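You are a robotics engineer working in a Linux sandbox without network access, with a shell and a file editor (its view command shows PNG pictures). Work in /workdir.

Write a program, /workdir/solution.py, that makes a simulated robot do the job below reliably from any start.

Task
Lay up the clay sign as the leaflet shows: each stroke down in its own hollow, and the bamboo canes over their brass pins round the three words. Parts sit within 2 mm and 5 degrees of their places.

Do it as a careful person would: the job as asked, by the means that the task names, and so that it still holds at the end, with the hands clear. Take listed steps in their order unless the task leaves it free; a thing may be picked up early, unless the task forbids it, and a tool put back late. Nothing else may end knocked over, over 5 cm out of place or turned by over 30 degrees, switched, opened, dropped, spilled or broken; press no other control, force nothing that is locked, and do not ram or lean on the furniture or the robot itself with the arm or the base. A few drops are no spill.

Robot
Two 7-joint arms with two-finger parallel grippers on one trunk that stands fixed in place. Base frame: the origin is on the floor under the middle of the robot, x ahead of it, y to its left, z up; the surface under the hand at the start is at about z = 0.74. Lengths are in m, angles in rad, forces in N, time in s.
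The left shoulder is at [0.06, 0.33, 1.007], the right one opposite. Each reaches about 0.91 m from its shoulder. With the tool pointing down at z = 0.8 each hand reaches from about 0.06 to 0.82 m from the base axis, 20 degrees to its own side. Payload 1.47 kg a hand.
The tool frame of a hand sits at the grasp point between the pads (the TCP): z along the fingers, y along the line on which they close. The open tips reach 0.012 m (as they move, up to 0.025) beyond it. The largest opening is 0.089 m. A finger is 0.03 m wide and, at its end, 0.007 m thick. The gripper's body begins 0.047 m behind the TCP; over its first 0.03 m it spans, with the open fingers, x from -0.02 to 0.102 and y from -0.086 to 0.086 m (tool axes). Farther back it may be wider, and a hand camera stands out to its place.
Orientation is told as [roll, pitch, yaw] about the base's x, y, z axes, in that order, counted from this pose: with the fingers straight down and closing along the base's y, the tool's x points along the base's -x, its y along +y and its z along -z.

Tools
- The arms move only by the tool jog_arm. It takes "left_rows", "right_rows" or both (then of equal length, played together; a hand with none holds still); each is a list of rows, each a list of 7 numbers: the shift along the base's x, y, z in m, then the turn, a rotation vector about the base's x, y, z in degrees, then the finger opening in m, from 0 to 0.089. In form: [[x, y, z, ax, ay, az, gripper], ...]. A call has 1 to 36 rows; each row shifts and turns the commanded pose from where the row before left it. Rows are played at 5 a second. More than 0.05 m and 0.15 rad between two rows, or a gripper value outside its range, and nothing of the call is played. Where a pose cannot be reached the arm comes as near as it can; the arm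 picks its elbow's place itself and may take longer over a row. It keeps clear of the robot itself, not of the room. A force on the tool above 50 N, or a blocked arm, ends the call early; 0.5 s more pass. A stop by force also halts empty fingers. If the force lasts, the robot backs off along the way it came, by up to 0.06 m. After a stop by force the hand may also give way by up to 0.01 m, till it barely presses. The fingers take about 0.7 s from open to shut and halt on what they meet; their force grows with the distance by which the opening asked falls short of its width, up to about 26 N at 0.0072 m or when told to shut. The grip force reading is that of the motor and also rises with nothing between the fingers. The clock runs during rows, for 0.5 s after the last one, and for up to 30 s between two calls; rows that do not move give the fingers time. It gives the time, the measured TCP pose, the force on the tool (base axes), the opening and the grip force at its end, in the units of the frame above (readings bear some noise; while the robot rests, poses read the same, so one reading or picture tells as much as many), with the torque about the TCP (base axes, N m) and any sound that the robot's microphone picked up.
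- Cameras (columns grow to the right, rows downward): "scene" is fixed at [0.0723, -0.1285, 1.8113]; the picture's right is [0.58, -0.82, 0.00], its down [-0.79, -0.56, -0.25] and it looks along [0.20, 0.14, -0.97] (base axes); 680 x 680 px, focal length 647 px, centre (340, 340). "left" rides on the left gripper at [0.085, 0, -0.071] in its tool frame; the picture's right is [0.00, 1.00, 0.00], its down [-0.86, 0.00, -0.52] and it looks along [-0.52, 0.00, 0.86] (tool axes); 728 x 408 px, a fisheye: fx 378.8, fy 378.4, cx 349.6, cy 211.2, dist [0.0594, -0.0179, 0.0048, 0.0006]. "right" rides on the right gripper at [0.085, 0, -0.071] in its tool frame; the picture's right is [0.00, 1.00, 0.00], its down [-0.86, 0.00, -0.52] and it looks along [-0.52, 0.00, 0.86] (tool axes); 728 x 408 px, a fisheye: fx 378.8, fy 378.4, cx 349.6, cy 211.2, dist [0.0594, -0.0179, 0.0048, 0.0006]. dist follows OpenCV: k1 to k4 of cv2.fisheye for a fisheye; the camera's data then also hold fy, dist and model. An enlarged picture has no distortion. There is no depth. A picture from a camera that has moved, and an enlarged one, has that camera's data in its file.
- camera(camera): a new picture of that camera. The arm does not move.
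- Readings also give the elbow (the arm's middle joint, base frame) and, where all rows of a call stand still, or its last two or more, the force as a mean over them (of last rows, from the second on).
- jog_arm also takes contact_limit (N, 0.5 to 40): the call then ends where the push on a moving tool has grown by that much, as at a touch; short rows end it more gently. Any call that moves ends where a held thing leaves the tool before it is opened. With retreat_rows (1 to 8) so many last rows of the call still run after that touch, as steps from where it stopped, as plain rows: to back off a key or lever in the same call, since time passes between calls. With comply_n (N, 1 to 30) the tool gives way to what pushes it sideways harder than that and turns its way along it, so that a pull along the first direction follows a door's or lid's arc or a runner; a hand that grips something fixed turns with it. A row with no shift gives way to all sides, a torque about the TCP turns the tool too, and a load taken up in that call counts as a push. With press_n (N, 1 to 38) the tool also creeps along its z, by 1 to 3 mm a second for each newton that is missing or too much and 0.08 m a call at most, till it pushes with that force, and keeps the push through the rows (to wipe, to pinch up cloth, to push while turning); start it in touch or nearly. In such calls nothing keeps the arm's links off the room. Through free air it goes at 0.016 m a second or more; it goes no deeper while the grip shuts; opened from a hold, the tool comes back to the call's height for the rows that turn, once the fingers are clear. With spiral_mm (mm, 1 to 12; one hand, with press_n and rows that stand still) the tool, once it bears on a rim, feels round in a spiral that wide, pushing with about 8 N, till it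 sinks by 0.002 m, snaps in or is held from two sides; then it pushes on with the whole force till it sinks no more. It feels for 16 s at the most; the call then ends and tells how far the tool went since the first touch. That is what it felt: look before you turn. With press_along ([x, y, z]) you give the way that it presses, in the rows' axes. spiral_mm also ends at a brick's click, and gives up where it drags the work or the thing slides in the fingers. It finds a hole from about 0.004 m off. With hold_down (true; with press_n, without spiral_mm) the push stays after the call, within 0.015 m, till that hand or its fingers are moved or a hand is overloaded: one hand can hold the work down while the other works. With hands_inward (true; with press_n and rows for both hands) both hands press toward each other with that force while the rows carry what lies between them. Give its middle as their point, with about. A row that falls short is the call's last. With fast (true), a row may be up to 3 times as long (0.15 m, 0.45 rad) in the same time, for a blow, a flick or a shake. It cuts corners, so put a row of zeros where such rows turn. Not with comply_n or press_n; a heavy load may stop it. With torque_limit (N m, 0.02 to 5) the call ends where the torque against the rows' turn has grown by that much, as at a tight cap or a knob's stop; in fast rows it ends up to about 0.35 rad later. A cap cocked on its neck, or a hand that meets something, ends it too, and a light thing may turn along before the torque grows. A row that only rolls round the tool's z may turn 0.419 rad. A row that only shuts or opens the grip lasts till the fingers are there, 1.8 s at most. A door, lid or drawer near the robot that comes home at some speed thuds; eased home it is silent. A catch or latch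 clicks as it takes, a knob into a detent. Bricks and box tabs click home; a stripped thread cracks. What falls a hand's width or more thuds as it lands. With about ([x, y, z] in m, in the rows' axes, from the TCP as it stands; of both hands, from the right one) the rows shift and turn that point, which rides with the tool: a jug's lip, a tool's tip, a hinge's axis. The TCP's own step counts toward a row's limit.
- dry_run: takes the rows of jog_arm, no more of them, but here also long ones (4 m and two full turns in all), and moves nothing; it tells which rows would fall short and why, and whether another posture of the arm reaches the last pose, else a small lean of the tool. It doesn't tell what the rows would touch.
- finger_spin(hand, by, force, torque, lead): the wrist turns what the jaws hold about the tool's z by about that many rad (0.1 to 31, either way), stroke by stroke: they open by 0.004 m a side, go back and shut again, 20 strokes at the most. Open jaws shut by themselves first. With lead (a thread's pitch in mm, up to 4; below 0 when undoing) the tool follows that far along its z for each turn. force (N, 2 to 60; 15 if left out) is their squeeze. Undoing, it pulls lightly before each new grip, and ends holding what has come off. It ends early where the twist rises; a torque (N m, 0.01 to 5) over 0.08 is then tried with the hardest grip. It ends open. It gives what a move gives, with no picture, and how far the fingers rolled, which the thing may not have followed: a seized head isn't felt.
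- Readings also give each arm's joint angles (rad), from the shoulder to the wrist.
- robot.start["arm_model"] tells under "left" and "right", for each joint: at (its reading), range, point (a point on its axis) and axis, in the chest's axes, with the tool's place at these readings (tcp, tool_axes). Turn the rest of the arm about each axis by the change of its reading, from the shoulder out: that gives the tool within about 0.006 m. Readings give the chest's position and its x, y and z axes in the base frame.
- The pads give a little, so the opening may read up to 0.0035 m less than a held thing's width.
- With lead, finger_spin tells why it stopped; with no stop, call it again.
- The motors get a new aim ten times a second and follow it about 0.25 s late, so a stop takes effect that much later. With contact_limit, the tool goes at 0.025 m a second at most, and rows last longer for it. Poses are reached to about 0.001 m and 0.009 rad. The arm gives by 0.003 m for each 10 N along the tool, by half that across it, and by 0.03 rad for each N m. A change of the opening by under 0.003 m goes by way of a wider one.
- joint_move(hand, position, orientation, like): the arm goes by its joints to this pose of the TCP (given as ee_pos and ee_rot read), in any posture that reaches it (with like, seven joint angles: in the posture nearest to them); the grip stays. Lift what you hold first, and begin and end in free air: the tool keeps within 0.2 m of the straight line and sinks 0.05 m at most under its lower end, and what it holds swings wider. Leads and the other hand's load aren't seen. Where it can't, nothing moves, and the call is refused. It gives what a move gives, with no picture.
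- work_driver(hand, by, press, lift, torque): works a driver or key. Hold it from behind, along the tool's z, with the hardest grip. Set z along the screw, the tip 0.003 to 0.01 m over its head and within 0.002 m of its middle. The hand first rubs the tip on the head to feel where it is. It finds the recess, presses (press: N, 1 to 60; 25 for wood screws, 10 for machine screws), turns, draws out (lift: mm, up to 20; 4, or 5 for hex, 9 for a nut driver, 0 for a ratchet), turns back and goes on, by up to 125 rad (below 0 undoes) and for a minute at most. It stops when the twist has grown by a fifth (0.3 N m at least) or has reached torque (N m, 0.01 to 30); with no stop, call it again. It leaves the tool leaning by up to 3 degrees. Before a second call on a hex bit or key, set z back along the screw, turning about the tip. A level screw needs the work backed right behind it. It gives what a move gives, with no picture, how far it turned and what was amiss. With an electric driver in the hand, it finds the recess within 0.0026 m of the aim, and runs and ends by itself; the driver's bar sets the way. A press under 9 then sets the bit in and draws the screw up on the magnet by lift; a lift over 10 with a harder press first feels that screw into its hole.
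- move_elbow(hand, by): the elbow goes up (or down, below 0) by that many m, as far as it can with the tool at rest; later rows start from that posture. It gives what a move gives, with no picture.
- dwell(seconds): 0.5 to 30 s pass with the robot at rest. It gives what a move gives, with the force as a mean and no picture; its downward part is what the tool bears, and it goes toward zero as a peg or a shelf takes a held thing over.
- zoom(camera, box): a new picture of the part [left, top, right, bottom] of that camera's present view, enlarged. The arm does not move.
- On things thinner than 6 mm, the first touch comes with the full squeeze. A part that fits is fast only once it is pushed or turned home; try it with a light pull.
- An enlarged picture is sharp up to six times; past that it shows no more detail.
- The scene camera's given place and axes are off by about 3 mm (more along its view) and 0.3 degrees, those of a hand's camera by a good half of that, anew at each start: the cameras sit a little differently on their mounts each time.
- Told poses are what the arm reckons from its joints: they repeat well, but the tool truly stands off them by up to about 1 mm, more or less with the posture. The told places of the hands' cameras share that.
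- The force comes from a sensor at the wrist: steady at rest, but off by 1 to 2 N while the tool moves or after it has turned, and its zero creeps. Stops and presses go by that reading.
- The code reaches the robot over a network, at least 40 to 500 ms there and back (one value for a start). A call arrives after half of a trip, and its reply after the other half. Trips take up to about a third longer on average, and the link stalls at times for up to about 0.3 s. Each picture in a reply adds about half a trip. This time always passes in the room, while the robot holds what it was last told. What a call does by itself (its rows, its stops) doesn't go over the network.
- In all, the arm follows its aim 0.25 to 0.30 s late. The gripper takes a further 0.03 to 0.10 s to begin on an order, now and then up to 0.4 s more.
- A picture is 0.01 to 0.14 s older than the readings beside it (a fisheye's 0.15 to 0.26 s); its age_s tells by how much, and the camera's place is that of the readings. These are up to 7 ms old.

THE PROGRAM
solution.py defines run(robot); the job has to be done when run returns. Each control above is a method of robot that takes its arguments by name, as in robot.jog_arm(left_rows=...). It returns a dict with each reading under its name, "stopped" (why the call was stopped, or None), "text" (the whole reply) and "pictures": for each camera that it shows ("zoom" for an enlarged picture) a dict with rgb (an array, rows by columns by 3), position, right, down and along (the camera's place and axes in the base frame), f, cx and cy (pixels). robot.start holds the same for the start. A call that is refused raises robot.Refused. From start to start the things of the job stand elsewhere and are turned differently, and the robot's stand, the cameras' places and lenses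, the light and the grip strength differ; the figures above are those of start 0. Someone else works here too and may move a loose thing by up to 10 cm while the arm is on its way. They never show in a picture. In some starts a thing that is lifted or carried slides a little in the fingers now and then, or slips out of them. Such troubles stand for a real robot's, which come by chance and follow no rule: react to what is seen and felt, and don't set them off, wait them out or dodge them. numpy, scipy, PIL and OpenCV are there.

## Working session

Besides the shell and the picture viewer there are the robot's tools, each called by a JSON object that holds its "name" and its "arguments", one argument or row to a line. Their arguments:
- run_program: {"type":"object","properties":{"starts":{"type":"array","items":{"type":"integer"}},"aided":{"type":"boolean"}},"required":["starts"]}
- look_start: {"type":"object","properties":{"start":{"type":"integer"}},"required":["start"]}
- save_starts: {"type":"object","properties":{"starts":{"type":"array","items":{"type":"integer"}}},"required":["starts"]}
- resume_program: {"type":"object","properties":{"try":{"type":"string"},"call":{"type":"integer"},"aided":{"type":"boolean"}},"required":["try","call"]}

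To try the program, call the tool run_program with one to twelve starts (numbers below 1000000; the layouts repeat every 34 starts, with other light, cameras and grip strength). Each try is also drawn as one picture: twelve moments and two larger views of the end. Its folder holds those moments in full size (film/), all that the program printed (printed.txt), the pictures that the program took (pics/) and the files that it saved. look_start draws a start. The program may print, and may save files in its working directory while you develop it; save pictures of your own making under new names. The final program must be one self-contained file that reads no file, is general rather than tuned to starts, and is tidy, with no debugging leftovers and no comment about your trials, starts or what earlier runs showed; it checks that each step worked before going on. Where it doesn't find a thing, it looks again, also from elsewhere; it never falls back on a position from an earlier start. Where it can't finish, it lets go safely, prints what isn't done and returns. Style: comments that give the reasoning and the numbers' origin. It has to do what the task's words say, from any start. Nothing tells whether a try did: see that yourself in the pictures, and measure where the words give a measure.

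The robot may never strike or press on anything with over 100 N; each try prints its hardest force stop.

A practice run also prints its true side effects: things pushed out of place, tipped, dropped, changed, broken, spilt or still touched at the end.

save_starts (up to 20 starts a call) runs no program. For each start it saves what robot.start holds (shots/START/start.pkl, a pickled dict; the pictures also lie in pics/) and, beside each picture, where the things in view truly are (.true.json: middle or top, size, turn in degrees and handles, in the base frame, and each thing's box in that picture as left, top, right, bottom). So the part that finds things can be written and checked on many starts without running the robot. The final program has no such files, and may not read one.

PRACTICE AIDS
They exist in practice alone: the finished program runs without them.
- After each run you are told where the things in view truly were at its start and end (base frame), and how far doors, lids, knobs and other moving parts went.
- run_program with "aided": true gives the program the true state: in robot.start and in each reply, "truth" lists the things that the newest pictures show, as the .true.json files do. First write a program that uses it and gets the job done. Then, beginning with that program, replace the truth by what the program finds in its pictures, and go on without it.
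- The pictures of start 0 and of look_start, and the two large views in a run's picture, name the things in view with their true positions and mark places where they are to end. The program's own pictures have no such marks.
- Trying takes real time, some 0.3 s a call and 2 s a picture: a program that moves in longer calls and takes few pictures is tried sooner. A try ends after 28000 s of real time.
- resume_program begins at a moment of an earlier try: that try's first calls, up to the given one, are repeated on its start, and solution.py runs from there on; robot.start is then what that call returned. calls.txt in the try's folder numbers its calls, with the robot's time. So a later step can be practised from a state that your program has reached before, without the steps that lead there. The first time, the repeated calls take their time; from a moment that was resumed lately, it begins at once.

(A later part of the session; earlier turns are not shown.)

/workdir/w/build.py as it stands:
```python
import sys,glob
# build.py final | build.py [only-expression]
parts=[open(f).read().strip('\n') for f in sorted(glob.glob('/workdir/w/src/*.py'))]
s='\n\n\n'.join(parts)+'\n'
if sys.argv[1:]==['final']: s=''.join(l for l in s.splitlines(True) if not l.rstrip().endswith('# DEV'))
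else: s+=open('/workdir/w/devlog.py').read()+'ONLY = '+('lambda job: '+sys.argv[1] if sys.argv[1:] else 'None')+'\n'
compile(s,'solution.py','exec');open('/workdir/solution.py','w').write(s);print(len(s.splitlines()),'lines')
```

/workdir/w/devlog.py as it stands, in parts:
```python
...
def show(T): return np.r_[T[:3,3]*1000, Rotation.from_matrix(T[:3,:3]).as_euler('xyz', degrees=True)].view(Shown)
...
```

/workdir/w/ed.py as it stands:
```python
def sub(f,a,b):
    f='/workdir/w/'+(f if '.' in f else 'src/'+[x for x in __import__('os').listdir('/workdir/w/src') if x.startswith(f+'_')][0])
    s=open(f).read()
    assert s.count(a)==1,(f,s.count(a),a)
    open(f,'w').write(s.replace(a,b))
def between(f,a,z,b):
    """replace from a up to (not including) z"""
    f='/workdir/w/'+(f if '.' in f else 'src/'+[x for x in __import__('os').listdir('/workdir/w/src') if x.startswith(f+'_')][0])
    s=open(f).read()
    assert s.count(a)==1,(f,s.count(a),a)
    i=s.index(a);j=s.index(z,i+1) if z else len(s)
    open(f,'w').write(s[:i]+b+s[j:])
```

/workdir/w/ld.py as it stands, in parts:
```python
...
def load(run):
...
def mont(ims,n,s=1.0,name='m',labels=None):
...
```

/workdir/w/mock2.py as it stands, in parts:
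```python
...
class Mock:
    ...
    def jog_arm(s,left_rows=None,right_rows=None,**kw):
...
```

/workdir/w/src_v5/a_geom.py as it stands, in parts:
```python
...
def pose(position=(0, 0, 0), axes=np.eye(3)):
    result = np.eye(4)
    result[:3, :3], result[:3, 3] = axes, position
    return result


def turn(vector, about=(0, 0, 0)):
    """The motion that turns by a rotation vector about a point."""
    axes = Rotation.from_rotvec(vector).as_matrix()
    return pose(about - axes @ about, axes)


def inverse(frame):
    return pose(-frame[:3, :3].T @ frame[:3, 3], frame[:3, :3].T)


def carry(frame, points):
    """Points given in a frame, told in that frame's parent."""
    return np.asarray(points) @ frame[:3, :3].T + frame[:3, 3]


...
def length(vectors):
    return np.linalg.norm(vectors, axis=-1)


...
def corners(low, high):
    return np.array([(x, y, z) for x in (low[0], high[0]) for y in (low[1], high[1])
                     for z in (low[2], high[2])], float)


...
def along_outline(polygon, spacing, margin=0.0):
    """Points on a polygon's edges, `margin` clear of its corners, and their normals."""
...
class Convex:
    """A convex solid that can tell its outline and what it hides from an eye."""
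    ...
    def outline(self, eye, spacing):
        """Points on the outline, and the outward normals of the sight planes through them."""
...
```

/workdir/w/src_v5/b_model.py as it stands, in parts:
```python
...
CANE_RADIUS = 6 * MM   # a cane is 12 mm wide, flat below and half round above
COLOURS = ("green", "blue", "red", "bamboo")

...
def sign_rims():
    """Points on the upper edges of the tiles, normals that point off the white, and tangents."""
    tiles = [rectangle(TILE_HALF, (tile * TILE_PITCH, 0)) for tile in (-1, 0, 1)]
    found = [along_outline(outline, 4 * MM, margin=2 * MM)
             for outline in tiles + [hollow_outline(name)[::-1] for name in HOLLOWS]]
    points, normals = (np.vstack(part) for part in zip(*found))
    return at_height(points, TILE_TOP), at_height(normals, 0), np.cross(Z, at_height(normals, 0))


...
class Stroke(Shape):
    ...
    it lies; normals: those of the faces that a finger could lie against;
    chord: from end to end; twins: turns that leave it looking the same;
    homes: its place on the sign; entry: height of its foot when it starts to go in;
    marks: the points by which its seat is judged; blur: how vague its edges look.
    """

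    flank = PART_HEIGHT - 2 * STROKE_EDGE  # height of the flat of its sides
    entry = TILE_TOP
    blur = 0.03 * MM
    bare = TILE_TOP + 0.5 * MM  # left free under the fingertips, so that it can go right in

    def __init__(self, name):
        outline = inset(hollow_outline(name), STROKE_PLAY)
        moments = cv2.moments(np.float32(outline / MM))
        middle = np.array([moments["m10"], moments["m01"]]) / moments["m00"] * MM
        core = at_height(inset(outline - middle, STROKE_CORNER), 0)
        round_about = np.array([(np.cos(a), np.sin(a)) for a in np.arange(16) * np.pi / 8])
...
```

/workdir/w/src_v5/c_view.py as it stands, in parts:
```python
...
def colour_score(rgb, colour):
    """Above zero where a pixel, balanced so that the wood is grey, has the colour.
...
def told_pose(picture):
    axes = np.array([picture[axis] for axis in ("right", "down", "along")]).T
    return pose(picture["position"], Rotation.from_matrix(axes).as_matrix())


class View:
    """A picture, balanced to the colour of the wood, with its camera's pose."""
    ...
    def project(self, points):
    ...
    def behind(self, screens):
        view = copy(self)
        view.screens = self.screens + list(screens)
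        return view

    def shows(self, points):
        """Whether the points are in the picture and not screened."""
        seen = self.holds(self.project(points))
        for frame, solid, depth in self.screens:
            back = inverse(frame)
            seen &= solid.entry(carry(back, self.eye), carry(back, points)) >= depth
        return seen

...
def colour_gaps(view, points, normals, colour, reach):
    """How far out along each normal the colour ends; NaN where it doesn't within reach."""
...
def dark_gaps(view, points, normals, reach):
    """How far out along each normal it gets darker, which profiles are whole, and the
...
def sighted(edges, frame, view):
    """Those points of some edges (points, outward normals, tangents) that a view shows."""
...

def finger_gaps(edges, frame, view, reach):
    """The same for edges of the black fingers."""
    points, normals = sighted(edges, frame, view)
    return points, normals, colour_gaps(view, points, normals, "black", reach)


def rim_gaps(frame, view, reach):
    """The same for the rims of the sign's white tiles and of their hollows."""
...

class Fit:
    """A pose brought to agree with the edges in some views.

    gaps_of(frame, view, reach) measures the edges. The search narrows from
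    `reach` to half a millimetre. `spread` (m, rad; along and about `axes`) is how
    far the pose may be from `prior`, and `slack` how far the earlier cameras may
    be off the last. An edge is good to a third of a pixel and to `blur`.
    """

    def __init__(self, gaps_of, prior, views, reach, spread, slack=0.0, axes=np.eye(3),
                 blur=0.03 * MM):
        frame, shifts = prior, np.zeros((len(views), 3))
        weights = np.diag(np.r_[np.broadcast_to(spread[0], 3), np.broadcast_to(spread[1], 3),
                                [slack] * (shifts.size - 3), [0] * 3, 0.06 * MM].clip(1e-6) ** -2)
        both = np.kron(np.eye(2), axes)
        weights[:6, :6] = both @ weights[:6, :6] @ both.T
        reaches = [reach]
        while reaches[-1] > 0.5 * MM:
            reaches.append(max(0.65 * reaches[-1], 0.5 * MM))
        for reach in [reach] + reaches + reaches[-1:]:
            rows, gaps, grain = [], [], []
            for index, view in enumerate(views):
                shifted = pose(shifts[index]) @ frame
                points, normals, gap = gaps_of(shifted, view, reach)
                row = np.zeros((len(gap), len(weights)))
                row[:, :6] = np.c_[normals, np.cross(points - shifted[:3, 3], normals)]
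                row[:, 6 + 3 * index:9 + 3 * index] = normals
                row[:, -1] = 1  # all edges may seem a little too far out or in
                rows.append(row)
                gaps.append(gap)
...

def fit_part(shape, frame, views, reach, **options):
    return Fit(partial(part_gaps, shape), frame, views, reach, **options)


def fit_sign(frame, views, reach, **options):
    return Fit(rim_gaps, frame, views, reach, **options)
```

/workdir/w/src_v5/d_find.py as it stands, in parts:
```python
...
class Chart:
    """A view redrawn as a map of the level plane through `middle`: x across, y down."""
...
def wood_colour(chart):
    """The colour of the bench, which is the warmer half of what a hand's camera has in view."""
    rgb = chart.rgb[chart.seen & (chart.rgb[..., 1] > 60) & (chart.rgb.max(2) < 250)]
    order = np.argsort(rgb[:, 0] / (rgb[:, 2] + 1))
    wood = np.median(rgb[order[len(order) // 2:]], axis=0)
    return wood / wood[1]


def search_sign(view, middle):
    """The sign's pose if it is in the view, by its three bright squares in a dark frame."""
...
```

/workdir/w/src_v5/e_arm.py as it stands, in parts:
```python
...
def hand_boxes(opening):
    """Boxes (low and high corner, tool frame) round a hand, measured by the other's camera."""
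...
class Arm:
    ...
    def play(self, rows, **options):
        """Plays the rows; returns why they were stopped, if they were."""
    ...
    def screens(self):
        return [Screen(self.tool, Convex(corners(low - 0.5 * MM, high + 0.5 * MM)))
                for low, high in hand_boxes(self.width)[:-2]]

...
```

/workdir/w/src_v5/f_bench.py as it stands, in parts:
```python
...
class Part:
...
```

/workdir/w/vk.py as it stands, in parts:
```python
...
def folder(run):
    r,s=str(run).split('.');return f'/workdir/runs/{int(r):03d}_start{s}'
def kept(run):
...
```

{"name": "resume_program", "arguments": {
  "try": "015_start4113",
  "call": 99
}}

```text
start 4113: the program ran to its end; ended at 127 s after 4 calls; force stops 0; side effects: sign is still touched; picture: runs/018_start4113/film.png
truly, at the start (base frame, m): three-square sign middle [0.475, 0.11, 0.756], turned -90.0 degrees; long straight green stroke middle [0.482, 0.361, 0.753], turned -95.0 degrees; angled green stroke middle [0.359, 0.372, 0.753], turned -82.0 degrees; short straight green stroke middle [0.704, 0.458, 0.747], turned -21.0 degrees; hooked blue stroke middle [0.361, -0.213, 0.753], turned -69.0 degrees; angled blue stroke middle [0.49, 0.445, 0.753], turned 25.0 degrees; short blue stroke middle [0.351, -0.132, 0.753], turned 140.0 degrees; curved blue stroke middle [0.586, 0.382, 0.751], turned 84.0 degrees; drop red stroke middle [0.356, -0.268, 0.753], turned -18.0 degrees; short red stroke middle [0.236, 0.315, 0.753], turned -131.0 degrees; long curved red stroke middle [0.468, -0.288, 0.753], turned 112.0 degrees; curved red stroke middle [0.237, -0.216, 0.753], turned 36.0 degrees; short bamboo cane middle [0.36, 0.255, 0.753], turned -90.0 degrees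; short bamboo cane middle [0.36, 0.11, 0.753], turned -90.0 degrees; short bamboo cane middle [0.36, -0.035, 0.753], turned -90.0 degrees; short bamboo cane middle [0.264, -0.303, 0.751], turned -35.0 degrees
truly, at the end (base frame, m): three-square sign middle [0.475, 0.11, 0.756], turned -90.0 degrees; long straight green stroke middle [0.485, 0.236, 0.76], turned -90.0 degrees; angled green stroke middle [0.464, 0.243, 0.76], turned -90.0 degrees; short straight green stroke middle [0.463, 0.201, 0.76], turned -90.0 degrees; hooked blue stroke middle [0.362, -0.212, 0.754], turned -69.0 degrees; angled blue stroke middle [0.49, 0.445, 0.753], turned 25.0 degrees; short blue stroke middle [0.352, -0.132, 0.754], turned 140.0 degrees; curved blue stroke middle [0.588, 0.382, 0.751], turned 86.0 degrees; drop red stroke middle [0.357, -0.267, 0.754], turned -18.0 degrees; short red stroke middle [0.236, 0.315, 0.753], turned -131.0 degrees; long curved red stroke middle [0.469, -0.287, 0.754], turned 112.0 degrees; curved red stroke middle [0.238, -0.216, 0.754], turned 36.0 degrees; short bamboo cane middle [0.36, 0.255, 0.753], turned -90.0 degrees; short bamboo cane middle [0.36, 0.11, 0.753], turned -90.0 degrees; short bamboo cane middle [0.36, -0.035, 0.754], turned -90.0 degrees; short bamboo cane middle [0.254, -0.321, 0.746], turned -28.0 degrees
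time: 125.8
left_ee_pos: [0.4674, 0.2006, 0.7837]
left_ee_rot: [0.0, 0.0, 3.14]
left_ft_force: [-1.1, 0.2, 6.9]
left_mean force: [-1.65, 0.26, 5.91]
left_moment: [-0.09, 0.08, 0.01]
left_gripper_width: 0.014
left_grip_force: 0.1
left_joint angles: [0.246, 0.197, 0.059, 2.405, -0.023, 0.541, 0.323]
left_elbow: [0.165, 0.3, 1.2839]
right_ee_pos: [0.3199, -0.4297, 0.988]
right_ee_rot: [-0.007, 0.004, 1.201]
right_ft_force: [-0.6, -0.1, 0.3]
right_mean force: [-0.66, -0.08, 0.29]
right_moment: [0.0, -0.09, -0.01]
right_gripper_width: 0.01
right_grip_force: 0.1
right_joint angles: [-0.597, -0.716, 0.188, 2.58, 0.127, 1.264, 1.449]
right_elbow: [-0.0608, -0.236, 1.262]
left joints allow a turn about the tool's z of: [4.189, -3.491]
chest position: [-0.0, 0.0001, 1.0071]
chest axes: [[1.0, 0.0, 0.0001], [0.0, 1.0, 0.0], [-0.0001, 0.0, 1.0]]
None
```

{"name": "resume_program", "arguments": {
  "try": "015_start4113",
  "call": 100
}}

```text
start 4113: the program ran to its end; ended at 127 s after 4 calls; force stops 1, the hardest at 50 N; side effects: sign is still touched; picture: runs/019_start4113/film.png
truly, at the start (base frame, m): three-square sign middle [0.475, 0.11, 0.756], turned -90.0 degrees; long straight green stroke middle [0.482, 0.361, 0.753], turned -95.0 degrees; angled green stroke middle [0.359, 0.372, 0.753], turned -82.0 degrees; short straight green stroke middle [0.704, 0.458, 0.747], turned -21.0 degrees; hooked blue stroke middle [0.361, -0.213, 0.753], turned -69.0 degrees; angled blue stroke middle [0.49, 0.445, 0.753], turned 25.0 degrees; short blue stroke middle [0.351, -0.132, 0.753], turned 140.0 degrees; curved blue stroke middle [0.586, 0.382, 0.751], turned 84.0 degrees; drop red stroke middle [0.356, -0.268, 0.753], turned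 -18.0 degrees; short red stroke middle [0.236, 0.315, 0.753], turned -131.0 degrees; long curved red stroke middle [0.468, -0.288, 0.753], turned 112.0 degrees; curved red stroke middle [0.237, -0.216, 0.753], turned 36.0 degrees; short bamboo cane middle [0.36, 0.255, 0.753], turned -90.0 degrees; short bamboo cane middle [0.36, 0.11, 0.753], turned -90.0 degrees; short bamboo cane middle [0.36, -0.035, 0.753], turned -90.0 degrees; short bamboo cane middle [0.264, -0.303, 0.751], turned -35.0 degrees
truly, at the end (base frame, m): three-square sign middle [0.475, 0.11, 0.756], turned -90.0 degrees; long straight green stroke middle [0.485, 0.236, 0.76], turned -90.0 degrees; angled green stroke middle [0.464, 0.243, 0.76], turned -90.0 degrees; short straight green stroke middle [0.463, 0.201, 0.76], turned -90.0 degrees; hooked blue stroke middle [0.362, -0.212, 0.754], turned -69.0 degrees; angled blue stroke middle [0.49, 0.445, 0.753], turned 25.0 degrees; short blue stroke middle [0.352, -0.132, 0.754], turned 140.0 degrees; curved blue stroke middle [0.588, 0.382, 0.751], turned 86.0 degrees; drop red stroke middle [0.357, -0.267, 0.754], turned -18.0 degrees; short red stroke middle [0.236, 0.315, 0.753], turned -131.0 degrees; long curved red stroke middle [0.469, -0.287, 0.754], turned 112.0 degrees; curved red stroke middle [0.238, -0.216, 0.754], turned 36.0 degrees; short bamboo cane middle [0.36, 0.255, 0.753], turned -90.0 degrees; short bamboo cane middle [0.36, 0.11, 0.753], turned -90.0 degrees; short bamboo cane middle [0.36, -0.035, 0.754], turned -90.0 degrees; short bamboo cane middle [0.254, -0.321, 0.746], turned -28.0 degrees
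time: 126.5
left_ee_pos: [0.4665, 0.201, 0.7838]
left_ee_rot: [-0.002, -0.002, 3.14]
left_ft_force: [-0.8, 0.5, 2.7]
left_moment: [-0.06, -0.03, -0.01]
left_gripper_width: 0.014
left_grip_force: 0.0
left_joint angles: [0.246, 0.195, 0.059, 2.407, -0.023, 0.541, 0.323]
left_elbow: [0.164, 0.3009, 1.2841]
right_ee_pos: [0.3201, -0.4295, 0.9879]
right_ee_rot: [-0.007, 0.003, 1.201]
right_ft_force: [-0.5, 0.0, 0.5]
right_moment: [-0.01, -0.08, -0.02]
right_gripper_width: 0.01
right_grip_force: 0.1
right_joint angles: [-0.597, -0.716, 0.188, 2.58, 0.127, 1.264, 1.449]
right_elbow: [-0.061, -0.236, 1.262]
left joints allow a turn about the tool's z of: [4.014, -2.793]
chest position: [-0.0, 0.0001, 1.0071]
chest axes: [[1.0, 0.0, 0.0001], [0.0, 1.0, 0.0], [-0.0001, 0.0, 1.0]]
stops so far: 1, the hardest at 50 N
stopped in row 1 (left hand): the force on the tool passed its limit at 50 N (the readings are from after the stop); the commanded pose is now the measured one
stopped in row 1 (left hand): the force on the tool passed its limit at 50 N (the readings are from after the stop); the commanded pose is now the measured one
```

```bash
cd /workdir/w; cat > ../solution.py <<'E'
def run(robot):
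    def say(tag, r):
        print(tag, r["left_ee_pos"], r["left_ft_force"], r["left_gripper_width"], r["stopped"])
    say("start", robot.start)
    row = lambda z, w: [0, 0, z, 0, 0, 0, w]
    say("eased", robot.jog_arm(left_rows=[row(0.002, 0)]))
    say("open", robot.jog_arm(left_rows=[row(0, 0.0143)] * 2))
    say("back", robot.jog_arm(left_rows=[row(0.002, 0.0143), row(0.010, 0.0143), row(0.011, 0.0143), row(0.011, 0.0143)]))
E
```

```text
(no output)
```

{"name": "resume_program", "arguments": {
  "try": "015_start4113",
  "call": 98
}}

```text
start 4113: the program ran to its end; ended at 128 s after 3 calls; force stops 0; side effects: none; picture: runs/020_start4113/film.png
truly, at the start (base frame, m): three-square sign middle [0.475, 0.11, 0.756], turned -90.0 degrees; long straight green stroke middle [0.482, 0.361, 0.753], turned -95.0 degrees; angled green stroke middle [0.359, 0.372, 0.753], turned -82.0 degrees; short straight green stroke middle [0.704, 0.458, 0.747], turned -21.0 degrees; hooked blue stroke middle [0.361, -0.213, 0.753], turned -69.0 degrees; angled blue stroke middle [0.49, 0.445, 0.753], turned 25.0 degrees; short blue stroke middle [0.351, -0.132, 0.753], turned 140.0 degrees; curved blue stroke middle [0.586, 0.382, 0.751], turned 84.0 degrees; drop red stroke middle [0.356, -0.268, 0.753], turned -18.0 degrees; short red stroke middle [0.236, 0.315, 0.753], turned -131.0 degrees; long curved red stroke middle [0.468, -0.288, 0.753], turned 112.0 degrees; curved red stroke middle [0.237, -0.216, 0.753], turned 36.0 degrees; short bamboo cane middle [0.36, 0.255, 0.753], turned -90.0 degrees; short bamboo cane middle [0.36, 0.11, 0.753], turned -90.0 degrees; short bamboo cane middle [0.36, -0.035, 0.753], turned -90.0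 degrees; short bamboo cane middle [0.264, -0.303, 0.751], turned -35.0 degrees
truly, at the end (base frame, m): three-square sign middle [0.475, 0.11, 0.756], turned -90.0 degrees; long straight green stroke middle [0.485, 0.236, 0.76], turned -90.0 degrees; angled green stroke middle [0.464, 0.243, 0.76], turned -90.0 degrees; short straight green stroke middle [0.463, 0.201, 0.76], turned -90.0 degrees; hooked blue stroke middle [0.361, -0.213, 0.753], turned -69.0 degrees; angled blue stroke middle [0.49, 0.445, 0.753], turned 25.0 degrees; short blue stroke middle [0.351, -0.132, 0.753], turned 140.0 degrees; curved blue stroke middle [0.587, 0.382, 0.751], turned 85.0 degrees; drop red stroke middle [0.356, -0.268, 0.753], turned -18.0 degrees; short red stroke middle [0.236, 0.315, 0.753], turned -131.0 degrees; long curved red stroke middle [0.468, -0.288, 0.753], turned 112.0 degrees; curved red stroke middle [0.237, -0.216, 0.753], turned 36.0 degrees; short bamboo cane middle [0.36, 0.255, 0.753], turned -90.0 degrees; short bamboo cane middle [0.36, 0.11, 0.753], turned -90.0 degrees; short bamboo cane middle [0.36, -0.035, 0.753], turned -90.0 degrees; short bamboo cane middle [0.254, -0.321, 0.746], turned -28.0 degrees
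start [0.4674, 0.2008, 0.7833] [-1.3, 0.2, 3.3] 0.0108 None
eased [0.4674, 0.2008, 0.7835] [0.0, 0.1, 0.5] 0.0108 None
open [0.4674, 0.2008, 0.7836] [-0.1, 0.1, 0.4] 0.014 None
back [0.4674, 0.201, 0.8178] [0.0, 0.3, 0.0] 0.014 None
```

```bash
cd /workdir/w; export OMP_NUM_THREADS=1 OPENBLAS_NUM_THREADS=1; python build.py; cat core.py | head -40; cat > ul.py <<'E'
"""Views of unlogged tries."""
from vk import *
def files(run): return sorted(x for x in glob.glob(folder(run)+'/pics/*.json') if 'true' not in x and '/000_' not in x)
def raw(f): return dict(json.load(open(f)),rgb=cv2.imread(f[:-4]+'png')[:,:,::-1])
def woods(run):
    w={}
    for f in files(run):
        for s in('left','right'):
            if s in os.path.basename(f) and 'zoom' not in f and s not in w:
                p=raw(f);w[s]=wood_colour(Chart(View(p,told_pose(p)),np.array([.5,0,TABLE]),.4,4*MM))
    return w
MOUNT=pose((0.085,0,-0.071),np.array([[0,1,0],[-.857,0,-.515],[-.515,0,.857]]).T)
def view(run,i,side,width):
    p=raw(files(run)[i]);v=View(p,told_pose(p),woods(run)[side]);tool=v.pose@inverse(MOUNT)
    return v.behind([Screen(tool,Convex(corners(lo-1.5*MM,hi+1.5*MM))) for lo,hi in hand_boxes(width)[:-2]])
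def rims(v,s,size=728):
    P,N,G=rim_gaps(s,v,.5*MM);im=np.clip(v.rgb,0,255).astype(np.uint8).copy()
    grain=.03*MM+.3*length(P-v.eye)/v.focal[0]
    for p,g,e in zip(v.project(P),G,grain): cv2.circle(im,tuple(np.int32(p)),2,(255,0,0) if np.isnan(g) else (0,255,0) if abs(g)<3*e else (255,0,255),-1)
    return cv2.resize(im,None,fx=size/728,fy=size/728,interpolation=cv2.INTER_AREA)
E
cat > t34.py <<'E'
from ul import *
ims=[]
for run,i,side,w,xy in (('15.2022',90,'left',15,(.5245,.2095)),('15.7412',107,'left',12,(.475,.11)),('15.11858',112,'right',12,(.475,.11)),('15.7412',117,'left',12,(.475,.11))):
    v=view(run,i,side,w*MM);s=pose((*xy,.7542))@turn(-np.pi/2*Z)
    f=fit_sign(s,[v],4*MM,spread=((3*MM,3*MM,1*MM),(0,0,.02)));f=fit_sign(f.pose,[v],4*MM,spread=((3*MM,3*MM,1*MM),(0,0,.02)))
    print(run,i,f.agreement,f.count,(f.pose-s)[:3,3]/MM);ims.append(rims(v,f.pose))
mont(ims,2)
E
python t34.py
```

```text
2102 lines
import glob
for f in sorted(glob.glob('/workdir/w/src/*.py')): exec(compile(open(f).read(),f,'exec'))
exec(open('/workdir/w/devlog.py').read())
np.set_printoptions(suppress=True,linewidth=200,precision=2)
from ld import load,mont
def show(T): return np.r_[T[:3,3]*1000,Rotation.from_matrix(T[:3,:3]).as_euler('xyz',degrees=True)]
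def draw(v,shape,frame,reach=0.5*MM,crop=True,size=500,wood=None):
    im=np.clip(v.rgb,0,255).astype(np.uint8).copy()
    P,N,G=part_gaps(shape,frame,v,reach) if isinstance(shape,Shape) else rim_gaps(frame,v,reach)
    if not len(P): return cv2.resize(im,(size,size))
    u=v.project(P);um=v.project(P+N*np.nan_to_num(G)[:,None])
    c=(u.min(0)+u.max(0))/2;r=np.ptp(u,axis=0).max()/2*1.15+8
    if not crop: c=v.size/2;r=v.size.max()/2
    s=size/2/r;M=np.array([[s,0,size/2-s*c[0]],[0,s,size/2-s*c[1]]])
    im=cv2.warpAffine(im,M,(size,size),flags=cv2.INTER_CUBIC)
    for a,b,g in zip(u*s+M[:,2],um*s+M[:,2],G):
        cv2.circle(im,tuple(np.int32(a*16)),18,(255,0,255) if np.isnan(g) else (255,255,255),-1,cv2.LINE_AA,4)
        if np.isfinite(g): cv2.circle(im,tuple(np.int32(b*16)),14,(255,140,0),-1,cv2.LINE_AA,4)
    return im
def wood_of(pic):
    rgb=pic['rgb'].reshape(-1,3).astype(float);m=(rgb[:,0]>rgb[:,2]*1.15)&(rgb[:,1]>70)
    w=np.median(rgb[m],0);return w/w[1]
def centre_of(v,z):
    d=v.pose[:3,:3]@np.r_[(v.size/2-v.centre)/v.focal,1];return v.eye+d*(z-v.eye[2])/d[2]
15.2022 90 0.9428571428571428 35 [-0.65 -1.97  1.02]
15.7412 107 0.7037037037037037 54 [ 3.39 -0.04  1.1 ]
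15.11858 112 0.7547169811320755 53 [2.44 0.02 1.2 ]
15.7412 117 0.7794117647058824 68 [3.37 0.14 0.87]
```

View /workdir/w/m.png

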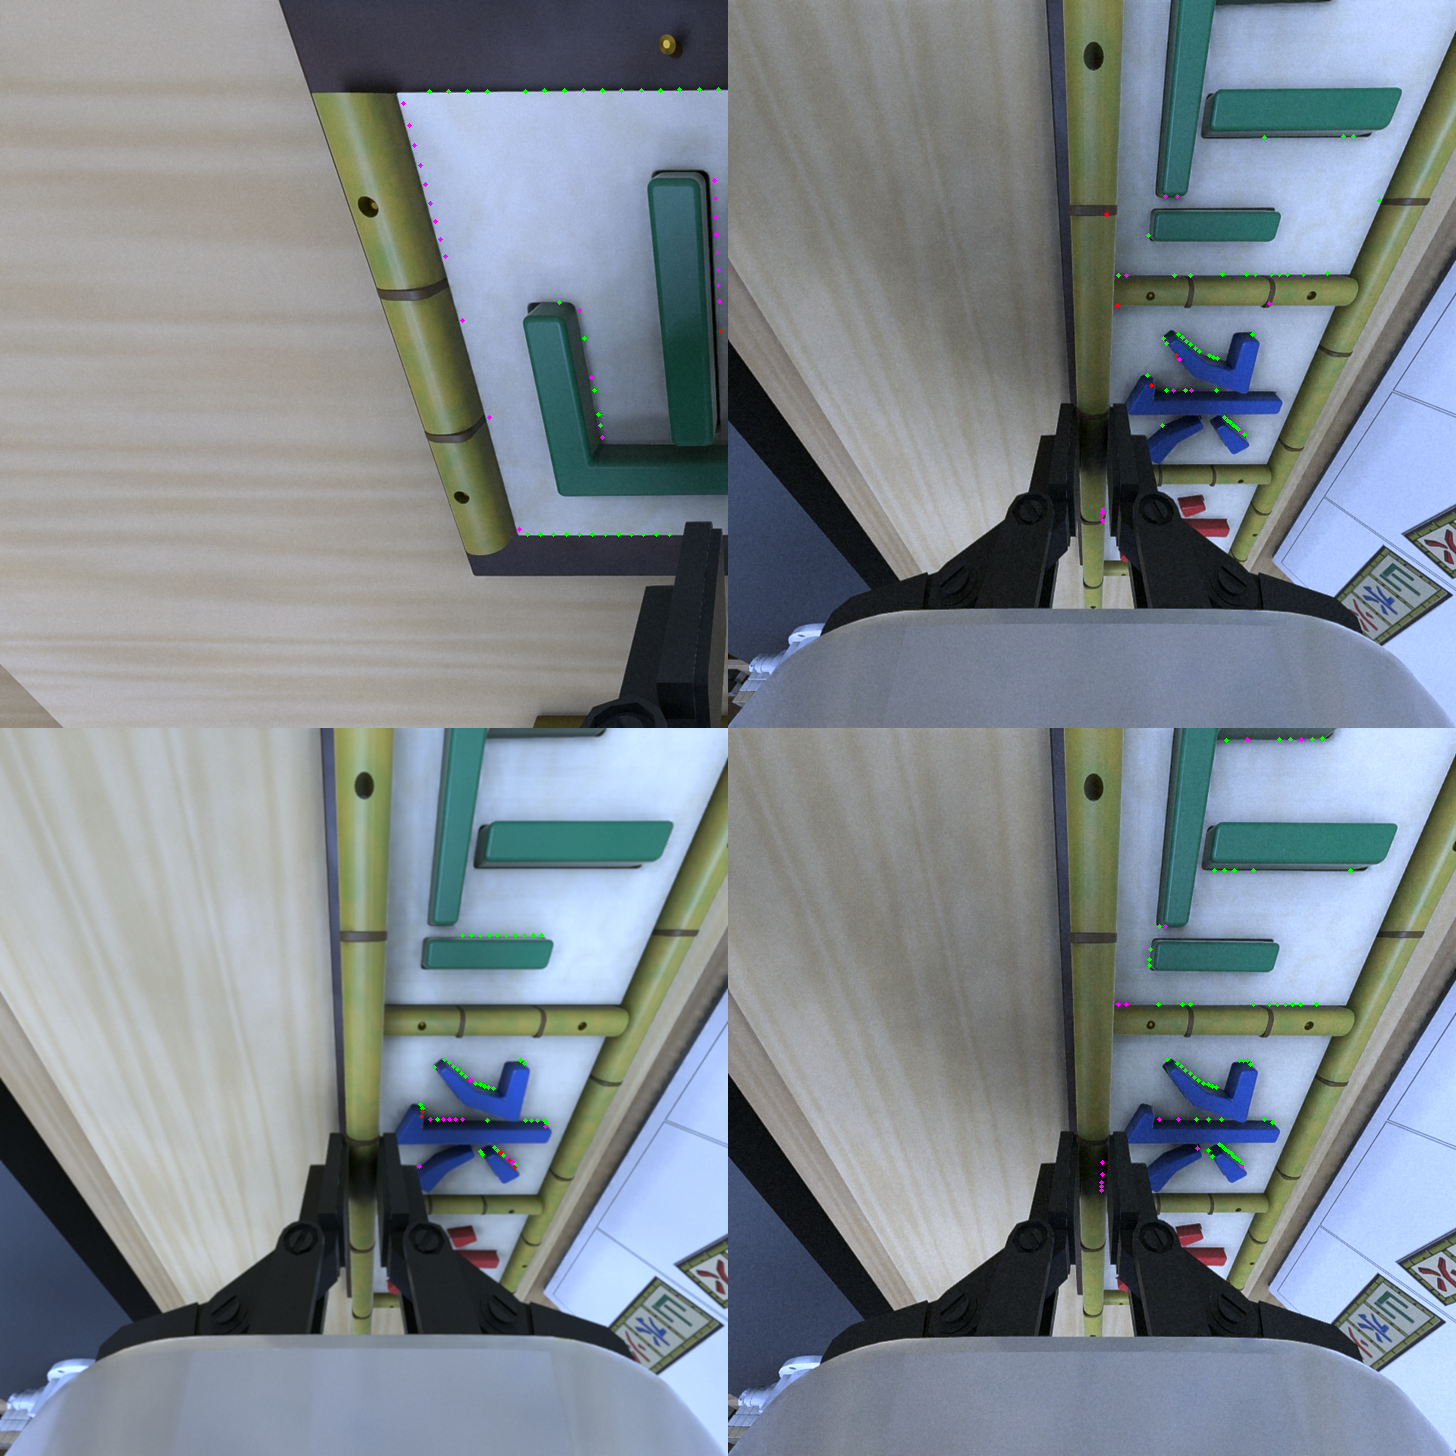

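```bash
cd /workdir/w; cat ed.py; sed -n '/^class Convex/,$p' src/a_geom.py; cat devlog.py; sed -n 1,200p dev.py | grep -n "def keep" -A14; grep -n "fit_sign\|search_sign\|Fit(" src/*.py mock*.py
```

```text
def sub(f,a,b):
    f='/workdir/w/'+(f if '.' in f else 'src/'+[x for x in __import__('os').listdir('/workdir/w/src') if x.startswith(f+'_')][0])
    s=open(f).read()
    assert s.count(a)==1,(f,s.count(a),a)
    open(f,'w').write(s.replace(a,b))
def between(f,a,z,b):
    """replace from a up to (not including) z"""
    f='/workdir/w/'+(f if '.' in f else 'src/'+[x for x in __import__('os').listdir('/workdir/w/src') if x.startswith(f+'_')][0])
    s=open(f).read()
    assert s.count(a)==1,(f,s.count(a),a)
    i=s.index(a);j=s.index(z,i+1) if z else len(s)
    open(f,'w').write(s[:i]+b+s[j:])
class Convex:
    """A convex solid that can tell its outline and what it hides from an eye."""

    def __init__(self, points):
        hull = ConvexHull(points)
        self.points = points[hull.vertices]
        self.faces = hull.equations
        self.planes = np.unique(self.faces.round(7), axis=0)
        face, corner = np.nonzero(hull.neighbors > np.arange(len(hull.neighbors))[:, None])
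        self.sides = np.c_[face, hull.neighbors[face, corner]]
        self.edges = points[np.c_[hull.simplices[face, corner - 1],
                                  hull.simplices[face, corner - 2]]]

    def outline(self, eye, spacing):
        """Points on the outline, and the outward normals of the sight planes through them."""
        facing = self.faces[:, :3] @ eye + self.faces[:, 3] > 0
        edges = self.edges[facing[self.sides[:, 0]] != facing[self.sides[:, 1]]]
        start, step = edges[:, 0], edges[:, 1] - edges[:, 0]
        normals = np.cross(unit(start - eye), step)
        spans = length(normals)
        normals *= np.sign(((start - self.points.mean(0)) * normals).sum(1))[:, None]
        ends = np.cumsum(spans)
        marks = np.arange(spacing / 2, ends[-1], spacing)
        index = np.searchsorted(ends, marks)
        share = 1 - (ends[index] - marks) / spans[index]
        return start[index] + share[:, None] * step[index], unit(normals[index])

    def clearance(self, points):
        """How far the nearest point is outside at the least; below zero, how deep inside."""
        return (points @ self.planes[:, :3].T + self.planes[:, 3]).max(1).min(initial=1.0)

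    def entry(self, eye, points):
        """Where each sight line enters the solid: 0 at the eye, 1 at its point, inf never."""
        slope = (points - eye) @ self.planes[:, :3].T
        slope[slope == 0] = 1e-15
        crossing = -(self.planes[:, :3] @ eye + self.planes[:, 3]) / slope
        enter = np.where(slope < 0, crossing, 0).max(1)
        return np.where(enter < np.where(slope > 0, crossing, np.inf).min(1), enter, np.inf)


import pickle, time, warnings
warnings.filterwarnings('ignore', 'Gimbal')
class Enough(Exception): pass
np.set_printoptions(suppress=True, linewidth=250, precision=1, legacy='1.25')
DEVS = dict(n=0, kept=[], truth=[], worst=0.9)
class Shown(np.ndarray):
    def __str__(s): return '[' + ' '.join(f'{v:.1f}'.replace('-0.0', '0').removesuffix('.0') for v in s) + ']'
def show(T): return np.r_[T[:3,3]*1000, Rotation.from_matrix(T[:3,:3]).as_euler('xyz', degrees=True)].view(Shown)
def moved(arm, frame):
    new = inverse(arm.tool) @ frame
    return np.r_[(new - arm.load.pose)[:3, 3] / MM, turn_between(arm.load.pose, new) / DEG].view(Shown)
def log(*a):
    if 'job' in DEVS: print(f"{DEVS['job'].arms[0].readings['time']:.0f}", *a, file=DEVS['log'], flush=True)
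def picture_number(): return f"#{DEVS['n']}"
def SKIP(goal):
    if ONLY is None: return False
    if 'only' not in DEVS: DEVS['only'] = ONLY(DEVS['job'])
    return not any(o in goal.shape.name for o in DEVS['only'])
def log_posture(arm):
    q = np.array(arm.readings[arm.side + '_joint angles'])
    if max(abs(q[2]), abs(q[4])) > DEVS['worst'] + 0.3 or abs(q[6]) > 2.95:
        DEVS['worst'] = max(abs(q[2]), abs(q[4]), DEVS['worst']); log('posture', arm.side, q.view(Shown), show(arm.tool @ DOWNWARD), f'spin {arm.spin(arm.tool) / DEG:.0f}')
def begin(robot, job):
    import builtins
    DEVS['job'] = job; DEVS['t'] = time.time(); DEVS['log'] = open('log.txt', 'w'); DEVS['track'] = []
    def pr(*a, **k):
        if k: return builtins.print(*a, **k)
        log('!!!', *a)
        if 'looking again' not in str(a[0]): builtins.print(*[str(x)[:130] for x in a])
        DEVS['hitches'] = DEVS.get('hitches', 0) + 1
        if DEVS['hitches'] == 14: raise Enough
    globals()['print'] = pr
    class R:
        Refused = robot.Refused
        def __getattr__(s, k):
            f = getattr(robot, k)
            def g(**kw):
                r = f(**kw)
                if k in ('camera', 'zoom'):
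                    DEVS['n'] += 1
                    if r.get('truth'): DEVS['truth'] = r['truth']
                DEVS['track'].append((k, kw, {a: b for a, b in r.items() if a not in ('pictures', 'truth')}))
                if 'sound' in r['text'] or 'thud' in r['text']: log('SOUND', [l for l in r['text'].split('\n') if 'sound' in l or 'thud' in l])
                return r
            return g
    for arm in job.arms: arm.robot = R()
    old = Arm.view
    def view(self, picture):
        v = old(self, picture); v.meta = ({k: picture[k] for k in picture if k != 'rgb'}, v.pose, self.wood, self.tool, self.width, DEVS['n']); return v
    Arm.view = view
def log_part(tag, part, quiet=False):
    P = carry(part.pose, part.shape.points); lo, hi = part.shape.points.min(0), part.shape.points.max(0); c = carry(part.pose, (lo + hi) / 2)
    T = [t for t in DEVS['truth'] if part.shape.colour in t['name']]
    err = ''
    if T:
        t = min(T, key=lambda t: length(t['centre'] - c)); e = (c - t['centre']) / MM
        if length(e) < 30: err = f"err {e.view(Shown)} tilt {t['tilt']}"
    if not quiet or not part.upright: log(tag, part.shape.name if quiet else '', show(part.pose), err, picture_number())
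def true_offset(part):
    lo, hi = part.shape.points.min(0), part.shape.points.max(0); c = carry(part.pose, (lo + hi) / 2)
    T = [t for t in DEVS['truth'] if part.shape.colour in t['name']]
    if T:
        t = min(T, key=lambda t: length(t['centre'] - c))
        if length(t['centre'] - c) < 0.03: return t, t['centre'] - c
    return None, None
def true_slide(arm):
    t, e = true_offset(Part(arm.load.shape, arm.tool @ arm.load.pose))
    return f"true {(e @ arm.tool[:3, :3] / MM).view(Shown)} tilt {t['tilt']}" if t else ''
def keep(tag, part, views, **more):
    job = DEVS.get('job')
    if job: DEVS['kept'].append(dict(tag=tag, shape=part and part.shape.name, pose=part and part.pose, views=[(v.meta, [(s.pose, s.solid.points, s.depth) for s in v.screens]) for v in views], sign=job.bench.sign,
        parts=[(p.shape.name, p.pose) for p in job.bench.parts()], hands=[(a.tool, a.width) for a in job.arms], time=job.arms[0].readings['time'], truth=DEVS['truth'], **more))
def finish():
    pickle.dump(DEVS['kept'], open('kept.pkl', 'wb')); pickle.dump(DEVS['track'], open('track.pkl', 'wb'))
    DEVS['hitches'] = 99; print('real', round(time.time() - DEVS['t']), 'cpu', round(time.process_time()), 'pictures', DEVS['n'])
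src/c_view.py:278:    return Fit(partial(part_gaps, shape), frame, views, reach, **options)
src/c_view.py:281:def fit_sign(frame, views, reach, **options):
src/c_view.py:282:    return Fit(rim_gaps, frame, views, reach, **options)
src/d_find.py:107:def search_sign(view, middle):
src/d_find.py:124:    fits = [fit_sign(guess @ turn(yaw * Z), [view], 6 * MM, spread=(0.02, (0.005, 0.005, 0.1)))
src/d_find.py:127:    search_sign.fits = fits  # DEV
src/e_arm.py:239:            fit = Fit(partial(finger_gaps, edges), self.tool, [view], 4 * MM, spread=(2 * MM, 0))
src/f_bench.py:153:        fit = fit_sign(self.sign, [view], 4 * MM, spread=((3 * MM, 3 * MM, height), (0, 0, 0.02)))
src/f_bench.py:162:        found = search_sign(view, np.array([0.5, 0, level + TILE_TOP]))
```

```bash
cd /workdir/w; export OMP_NUM_THREADS=1 OPENBLAS_NUM_THREADS=1; cat > e16.py <<'E'
from ed import *
between('c','def finger_gaps','class Fit:','''def edge_gaps(edges, colour, play, frame, view, reach):
    """The same for given edges of a colour, which may be off by some play."""
    points, normals = sighted(edges, frame, view)
    return points, normals, colour_gaps(view, points, normals, colour, reach + play)


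def rim_gaps(rims, frame, view, reach):
    """The same for rims of the sign's white tiles and of their hollows."""
    points, normals = sighted(rims, frame, view)
    gaps, free, sides = dark_gaps(view, points, normals, reach)
    for colour in COLOURS:  # a part in front of the rim says nothing about it
        free &= (colour_score(sides, colour) < 0).all(0)
    return points[free], normals[free], gaps[free]


''')
between('c','    gaps_of(frame, view, reach) measures','        frame, shifts = prior','''    Each kind of edge is a pair: gaps_of(frame, view, reach) measures it, and it is
    good to a third of a pixel and to a blur. The search narrows from `reach` to half
    a millimetre. `spread` (m, rad; along and about `axes`) is how far the pose may be
    from `prior`, and `slack` how far the earlier cameras may be off the last.
    """

    def __init__(self, kinds, prior, views, reach, spread, slack=0.0, axes=np.eye(3)):
''')
sub('c','            for index, view in enumerate(views):','            for (index, view), (gaps_of, blur) in product(enumerate(views), kinds):')
between('c','def fit_part',None,'''def fit_part(shape, frame, views, reach, blur=SHARP, **options):
    return Fit([(partial(part_gaps, shape), blur)], frame, views, reach, **options)


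def fit_sign(frame, laid, view, reach, **options):
    """By the rims that the laid parts leave in sight, and by those parts' upper outlines."""
    solids = [Screen(frame @ part.pose, piece) for part in laid for piece in part.shape.pieces]
    bare = view.behind(solids).shows(carry(frame, RIMS[0] + STROKE_PLAY / 2 * RIMS[1]))
    kinds = [(partial(rim_gaps, [column[bare] for column in RIMS]), SHARP)]
    for part in laid:
        shape, eye = part.shape, carry(inverse(frame @ part.pose), view.eye)
        points, normals = (column[::round(RIM_SPACING / shape.spacing)]
                           for column in shape.outline(eye))
        others = [Screen(frame @ other.pose, shell, np.inf)
                  for other in laid if other is not part for shell in other.shape.shells]
        free = view.behind(others).shows(carry(frame @ part.pose, points)) & (points[:, 2] > 0)
        if free.any():
            edges = [carry(part.pose, points[free])] + [
                ways[free] @ part.pose[:3, :3].T for ways in (normals, np.cross(normals, points - eye))]
            kinds.append((partial(edge_gaps, edges, shape.colour, STROKE_PLAY), STROKE_PLAY / 2))
    return Fit(kinds, frame, [view], reach, **options)
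''')
sub('b','COLOURS = (','RIM_SPACING = 4 * MM   # between the points by which the sign is measured\nSHARP = 0.03 * MM      # how well a crisp edge is known\nCOLOURS = (')
sub('b','along_outline(outline, 4 * MM, margin=2 * MM)','along_outline(outline, RIM_SPACING, margin=2 * MM)')
sub('b','    blur = 0.03 * MM','    blur = SHARP')
sub('e','''            fit = Fit(partial(finger_gaps, edges), self.tool, [view], 4 * MM, spread=(2 * MM, 0))''','''            fit = Fit([(partial(edge_gaps, edges, "black", 0), SHARP)], self.tool, [view], 4 * MM,
                      spread=(2 * MM, 0))''')
sub('d','def search_sign(view, middle):','def search_sign(view, middle, laid):')
sub('d','''    fits = [fit_sign(guess @ turn(yaw * Z), [view], 6 * MM, spread=(0.02, (0.005, 0.005, 0.1)))
            for yaw in (0, np.pi)]''','''    fits = [fit_sign(guess @ turn(yaw * Z), laid, view, 6 * MM, spread=(0.02, (0.005, 0.005, 0.1)))
            for yaw in (0, np.pi)]''')
sub('f','''        fit = fit_sign(self.sign, [view], 4 * MM, spread=((3 * MM, 3 * MM, height), (0, 0, 0.02)))''','''        fit = fit_sign(self.sign, self.laid, view, 4 * MM,
                       spread=((3 * MM, 3 * MM, height), (0, 0, 0.02)))''')
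sub('f','np.array([0.5, 0, level + TILE_TOP]))','np.array([0.5, 0, level + TILE_TOP]), self.laid)')
E
python e16.py; cat > t35.py <<'E'
"""old against new sign fit on kept sight/seated views"""
from vk import *
import time
from multiprocessing import Pool
def job(run):
  out=[];seen=set()
  K=kept(run)
  for k in K:
    if k['tag'] not in('sight','seated') or k['n'] in seen or not k['shape']: continue
    seen.add(k['n']);s=k['sign'];G=[Part(sh,h) for sh in SHAPES for h in sh.homes]
    laid=[g for g in G if any(n==g.shape.name and np.allclose(p,s@g.pose,atol=1e-7) for n,p in k['parts'])]
    if len(laid)<LO: continue
    v=k['get']()[0];v.screens=v.screens[:9]
    rng=np.random.default_rng(k['n']);pr=pose(rng.normal(0,1,3)*MM*(1,1,.5))@s
    sp=((3*MM,3*MM,1*MM if v.eye[2]<.99 else 0),(0,0,.02))
    if v.eye[2]>.99: pr[2,3]=s[2,3]
    old=fit_sign(pr,[],v,4*MM,spread=sp)
    if k['tag']=='sight': v=v.behind([Screen(k['pose'],sh) for sh in k['shape'].shells])
    t=time.time();new=fit_sign(pr,laid,v,4*MM,spread=sp);t=time.time()-t
    n2=fit_sign(s,laid,v,4*MM,spread=sp)
    at=carry(inverse(s),k['pose'][:3,3]);e=lambda f:(carry(f.pose,at)-carry(s,at))/MM
    out.append((run,k['n'],k['tag'],k['shape'].name,len(laid),old.agreement,old.count,e(old),new.agreement,new.count,e(new),e(n2),t))
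  return out
LO=1
runs=[f"{r}.{d.split('start')[-1]}" for r in sys.argv[1:] for d in sorted(glob.glob(f'/workdir/runs/{int(r):03d}_*'))]
R=sum(Pool(2).map(job,runs),[]);pickle.dump(R,open('r35.pkl','wb'))
for tag in('sight','seated'):
  for lo,hi in((1,3),(4,7),(8,10),(11,11),(12,14),(15,15),(16,16),(17,17)):
    r=[x for x in R if x[2]==tag and lo<=x[4]<=hi]
    if not r: continue
    A=lambda i:np.array([x[i] for x in r])
    d=lambda a:(np.sqrt((a**2).mean(0)),abs(a).max(0))
    print(tag,lo,hi,len(r),f'old {A(5).min():.2f}/{np.median(A(5)):.2f} n{A(6).min()} new {A(8).min():.2f}/{np.median(A(8)):.2f} n{A(9).min()} t{A(12).mean():.2f} old-ref',*d(A(7)-A(11)),'new-ref',*d(A(10)-A(11)))
E
python t35.py 14 16
```

```text
sight 1 3 61 old 0.91/0.96 n189 new 0.92/0.96 n201 t0.04 old-ref [0.01 0.01 0.01] [0.02 0.01 0.03] new-ref [0.   0.   0.01] [0.01 0.01 0.02]
sight 4 7 85 old 0.89/0.96 n203 new 0.92/0.98 n229 t0.07 old-ref [0.01 0.01 0.02] [0.02 0.03 0.09] new-ref [0.   0.   0.01] [0.01 0.01 0.05]
sight 8 10 61 old 0.85/0.95 n124 new 0.88/0.98 n117 t0.07 old-ref [0.01 0.01 0.02] [0.02 0.07 0.07] new-ref [0.   0.01 0.01] [0.01 0.04 0.04]
sight 11 11 21 old 0.93/0.98 n116 new 0.95/0.98 n166 t0.08 old-ref [0.02 0.05 0.04] [0.04 0.1  0.09] new-ref [0.01 0.02 0.03] [0.02 0.05 0.07]
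sight 12 14 57 old 0.76/0.92 n103 new 0.86/0.96 n177 t0.13 old-ref [0.06 0.08 0.11] [0.26 0.37 0.49] new-ref [0.01 0.01 0.03] [0.04 0.04 0.07]
sight 15 15 18 old 0.82/0.89 n131 new 0.92/0.97 n254 t0.15 old-ref [0.05 0.05 0.1 ] [0.12 0.14 0.25] new-ref [0.03 0.02 0.04] [0.07 0.06 0.1 ]
sight 16 16 21 old 0.70/0.83 n62 new 0.92/0.98 n208 t0.15 old-ref [0.2  0.13 0.18] [0.83 0.49 0.47] new-ref [0.03 0.03 0.06] [0.09 0.08 0.16]
seated 1 3 54 old 0.88/0.98 n110 new 0.89/0.99 n143 t0.04 old-ref [0.02 0.01 0.02] [0.06 0.07 0.09] new-ref [0.01 0.01 0.01] [0.03 0.03 0.04]
seated 4 7 72 old 0.79/0.96 n91 new 0.84/0.97 n129 t0.06 old-ref [0.03 0.01 0.04] [0.23 0.04 0.28] new-ref [0.02 0.01 0.03] [0.17 0.04 0.2 ]
seated 8 10 54 old 0.83/0.98 n65 new 0.86/0.99 n104 t0.06 old-ref [0.02 0.02 0.03] [0.05 0.04 0.06] new-ref [0.01 0.01 0.02] [0.03 0.05 0.07]
seated 11 11 18 old 0.80/0.94 n28 new 0.77/0.97 n66 t0.07 old-ref [0.03 0.29 0.05] [0.08 0.77 0.12] new-ref [0.01 0.03 0.03] [0.02 0.07 0.06]
seated 12 14 54 old 0.79/0.91 n57 new 0.88/0.95 n101 t0.11 old-ref [0.02 0.04 0.05] [0.06 0.09 0.12] new-ref [0.01 0.02 0.02] [0.05 0.07 0.06]
seated 15 15 18 old 0.71/0.88 n62 new 0.84/0.93 n173 t0.12 old-ref [0.06 0.08 0.28] [0.13 0.25 0.63] new-ref [0.02 0.03 0.08] [0.05 0.07 0.26]
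seated 16 16 18 old 0.87/0.93 n39 new 0.95/0.98 n166 t0.14 old-ref [0.16 0.04 0.2 ] [0.52 0.11 0.62] new-ref [0.05 0.02 0.04] [0.12 0.04 0.1 ]
seated 17 17 18 old 0.65/0.80 n105 new 0.91/0.96 n598 t0.21 old-ref [0.31 0.07 0.  ] [0.53 0.19 0.  ] new-ref [0.02 0.01 0.  ] [0.05 0.02 0.  ]
```

```bash
cd /workdir/w; export OMP_NUM_THREADS=1 OPENBLAS_NUM_THREADS=1; cat > t36.py <<'E'
from ul import *
G=[Part(sh,h) for sh in SHAPES for h in sh.homes];ims=[];lab=[]
for run,I,side in (('15.11858',range(113,123),'right'),('15.7412',range(108,115),'left')):
  for i in I:
    v=view(run,i,side,12*MM);s=search_sign(v,np.array([.5,0,.759]),G[:16])
    print(run,i,s is not None,*[f'{f.agreement:.2f}/{f.count}/{f.misfit:.0f}' for f in search_sign.fits],show(min(search_sign.fits,key=lambda f:f.misfit).pose).round())
    if s is None: ims.append(cv2.resize(np.uint8(v.rgb.clip(0,255)),None,fx=.55,fy=.55,interpolation=cv2.INTER_AREA));lab.append(str(i))
print(len(RIMS[0]));mont(ims,3,labels=lab)
E
python t36.py
```

```text
15.11858 113 True 0.22/563/28 0.82/518/8 [476. 110. 757.   0.   0. -90.]
15.11858 114 True 0.32/627/25 0.81/510/7 [477. 110. 757.   0.   0. -90.]
15.11858 115 True 0.37/601/22 0.97/476/1 [476. 111. 754.  -0.   0. -90.]
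15.11858 116 True 0.35/631/24 0.91/509/5 [477. 110. 756.   0.  -0. -90.]
15.11858 117 True 0.21/448/28 0.84/432/6 [475. 109. 756.   0.   0. -90.]
15.11858 118 False 0.11/916/32 0.09/733/33 [244. -38. 705.  -0.   0.  89.]
15.11858 119 True 0.26/510/26 0.91/514/4 [476. 110. 755.   0.   0. -90.]
15.11858 120 True 0.25/483/27 0.85/468/6 [478. 110. 755.   0.   0. -90.]
15.11858 121 True 0.31/345/25 0.97/334/1 [478. 111. 754.   0.   0. -90.]
15.11858 122 True 0.29/656/26 0.79/525/8 [477. 109. 757.   0.   0. -90.]
15.7412 108 False 0.11/816/32 0.12/728/32 [ 258. -168.  735.   -0.    0.  -90.]
15.7412 109 False 0.12/706/31 0.13/638/31 [ 259. -167.  735.    0.    0.  -90.]
15.7412 110 True 0.38/607/22 0.97/534/2 [477. 107. 758.   0.  -1. -90.]
15.7412 111 True 0.38/577/23 0.98/487/1 [480. 111. 755.  -0.  -0. -90.]
15.7412 112 False 0.10/811/32 0.11/776/32 [ 285. -108.  775.   -0.    0.   90.]
15.7412 113 True 0.27/498/26 0.98/482/1 [476. 107. 756.   0.  -0. -90.]
15.7412 114 False 0.12/832/31 0.13/799/32 [276. 192. 762.  -0.  -0.  90.]
832
```

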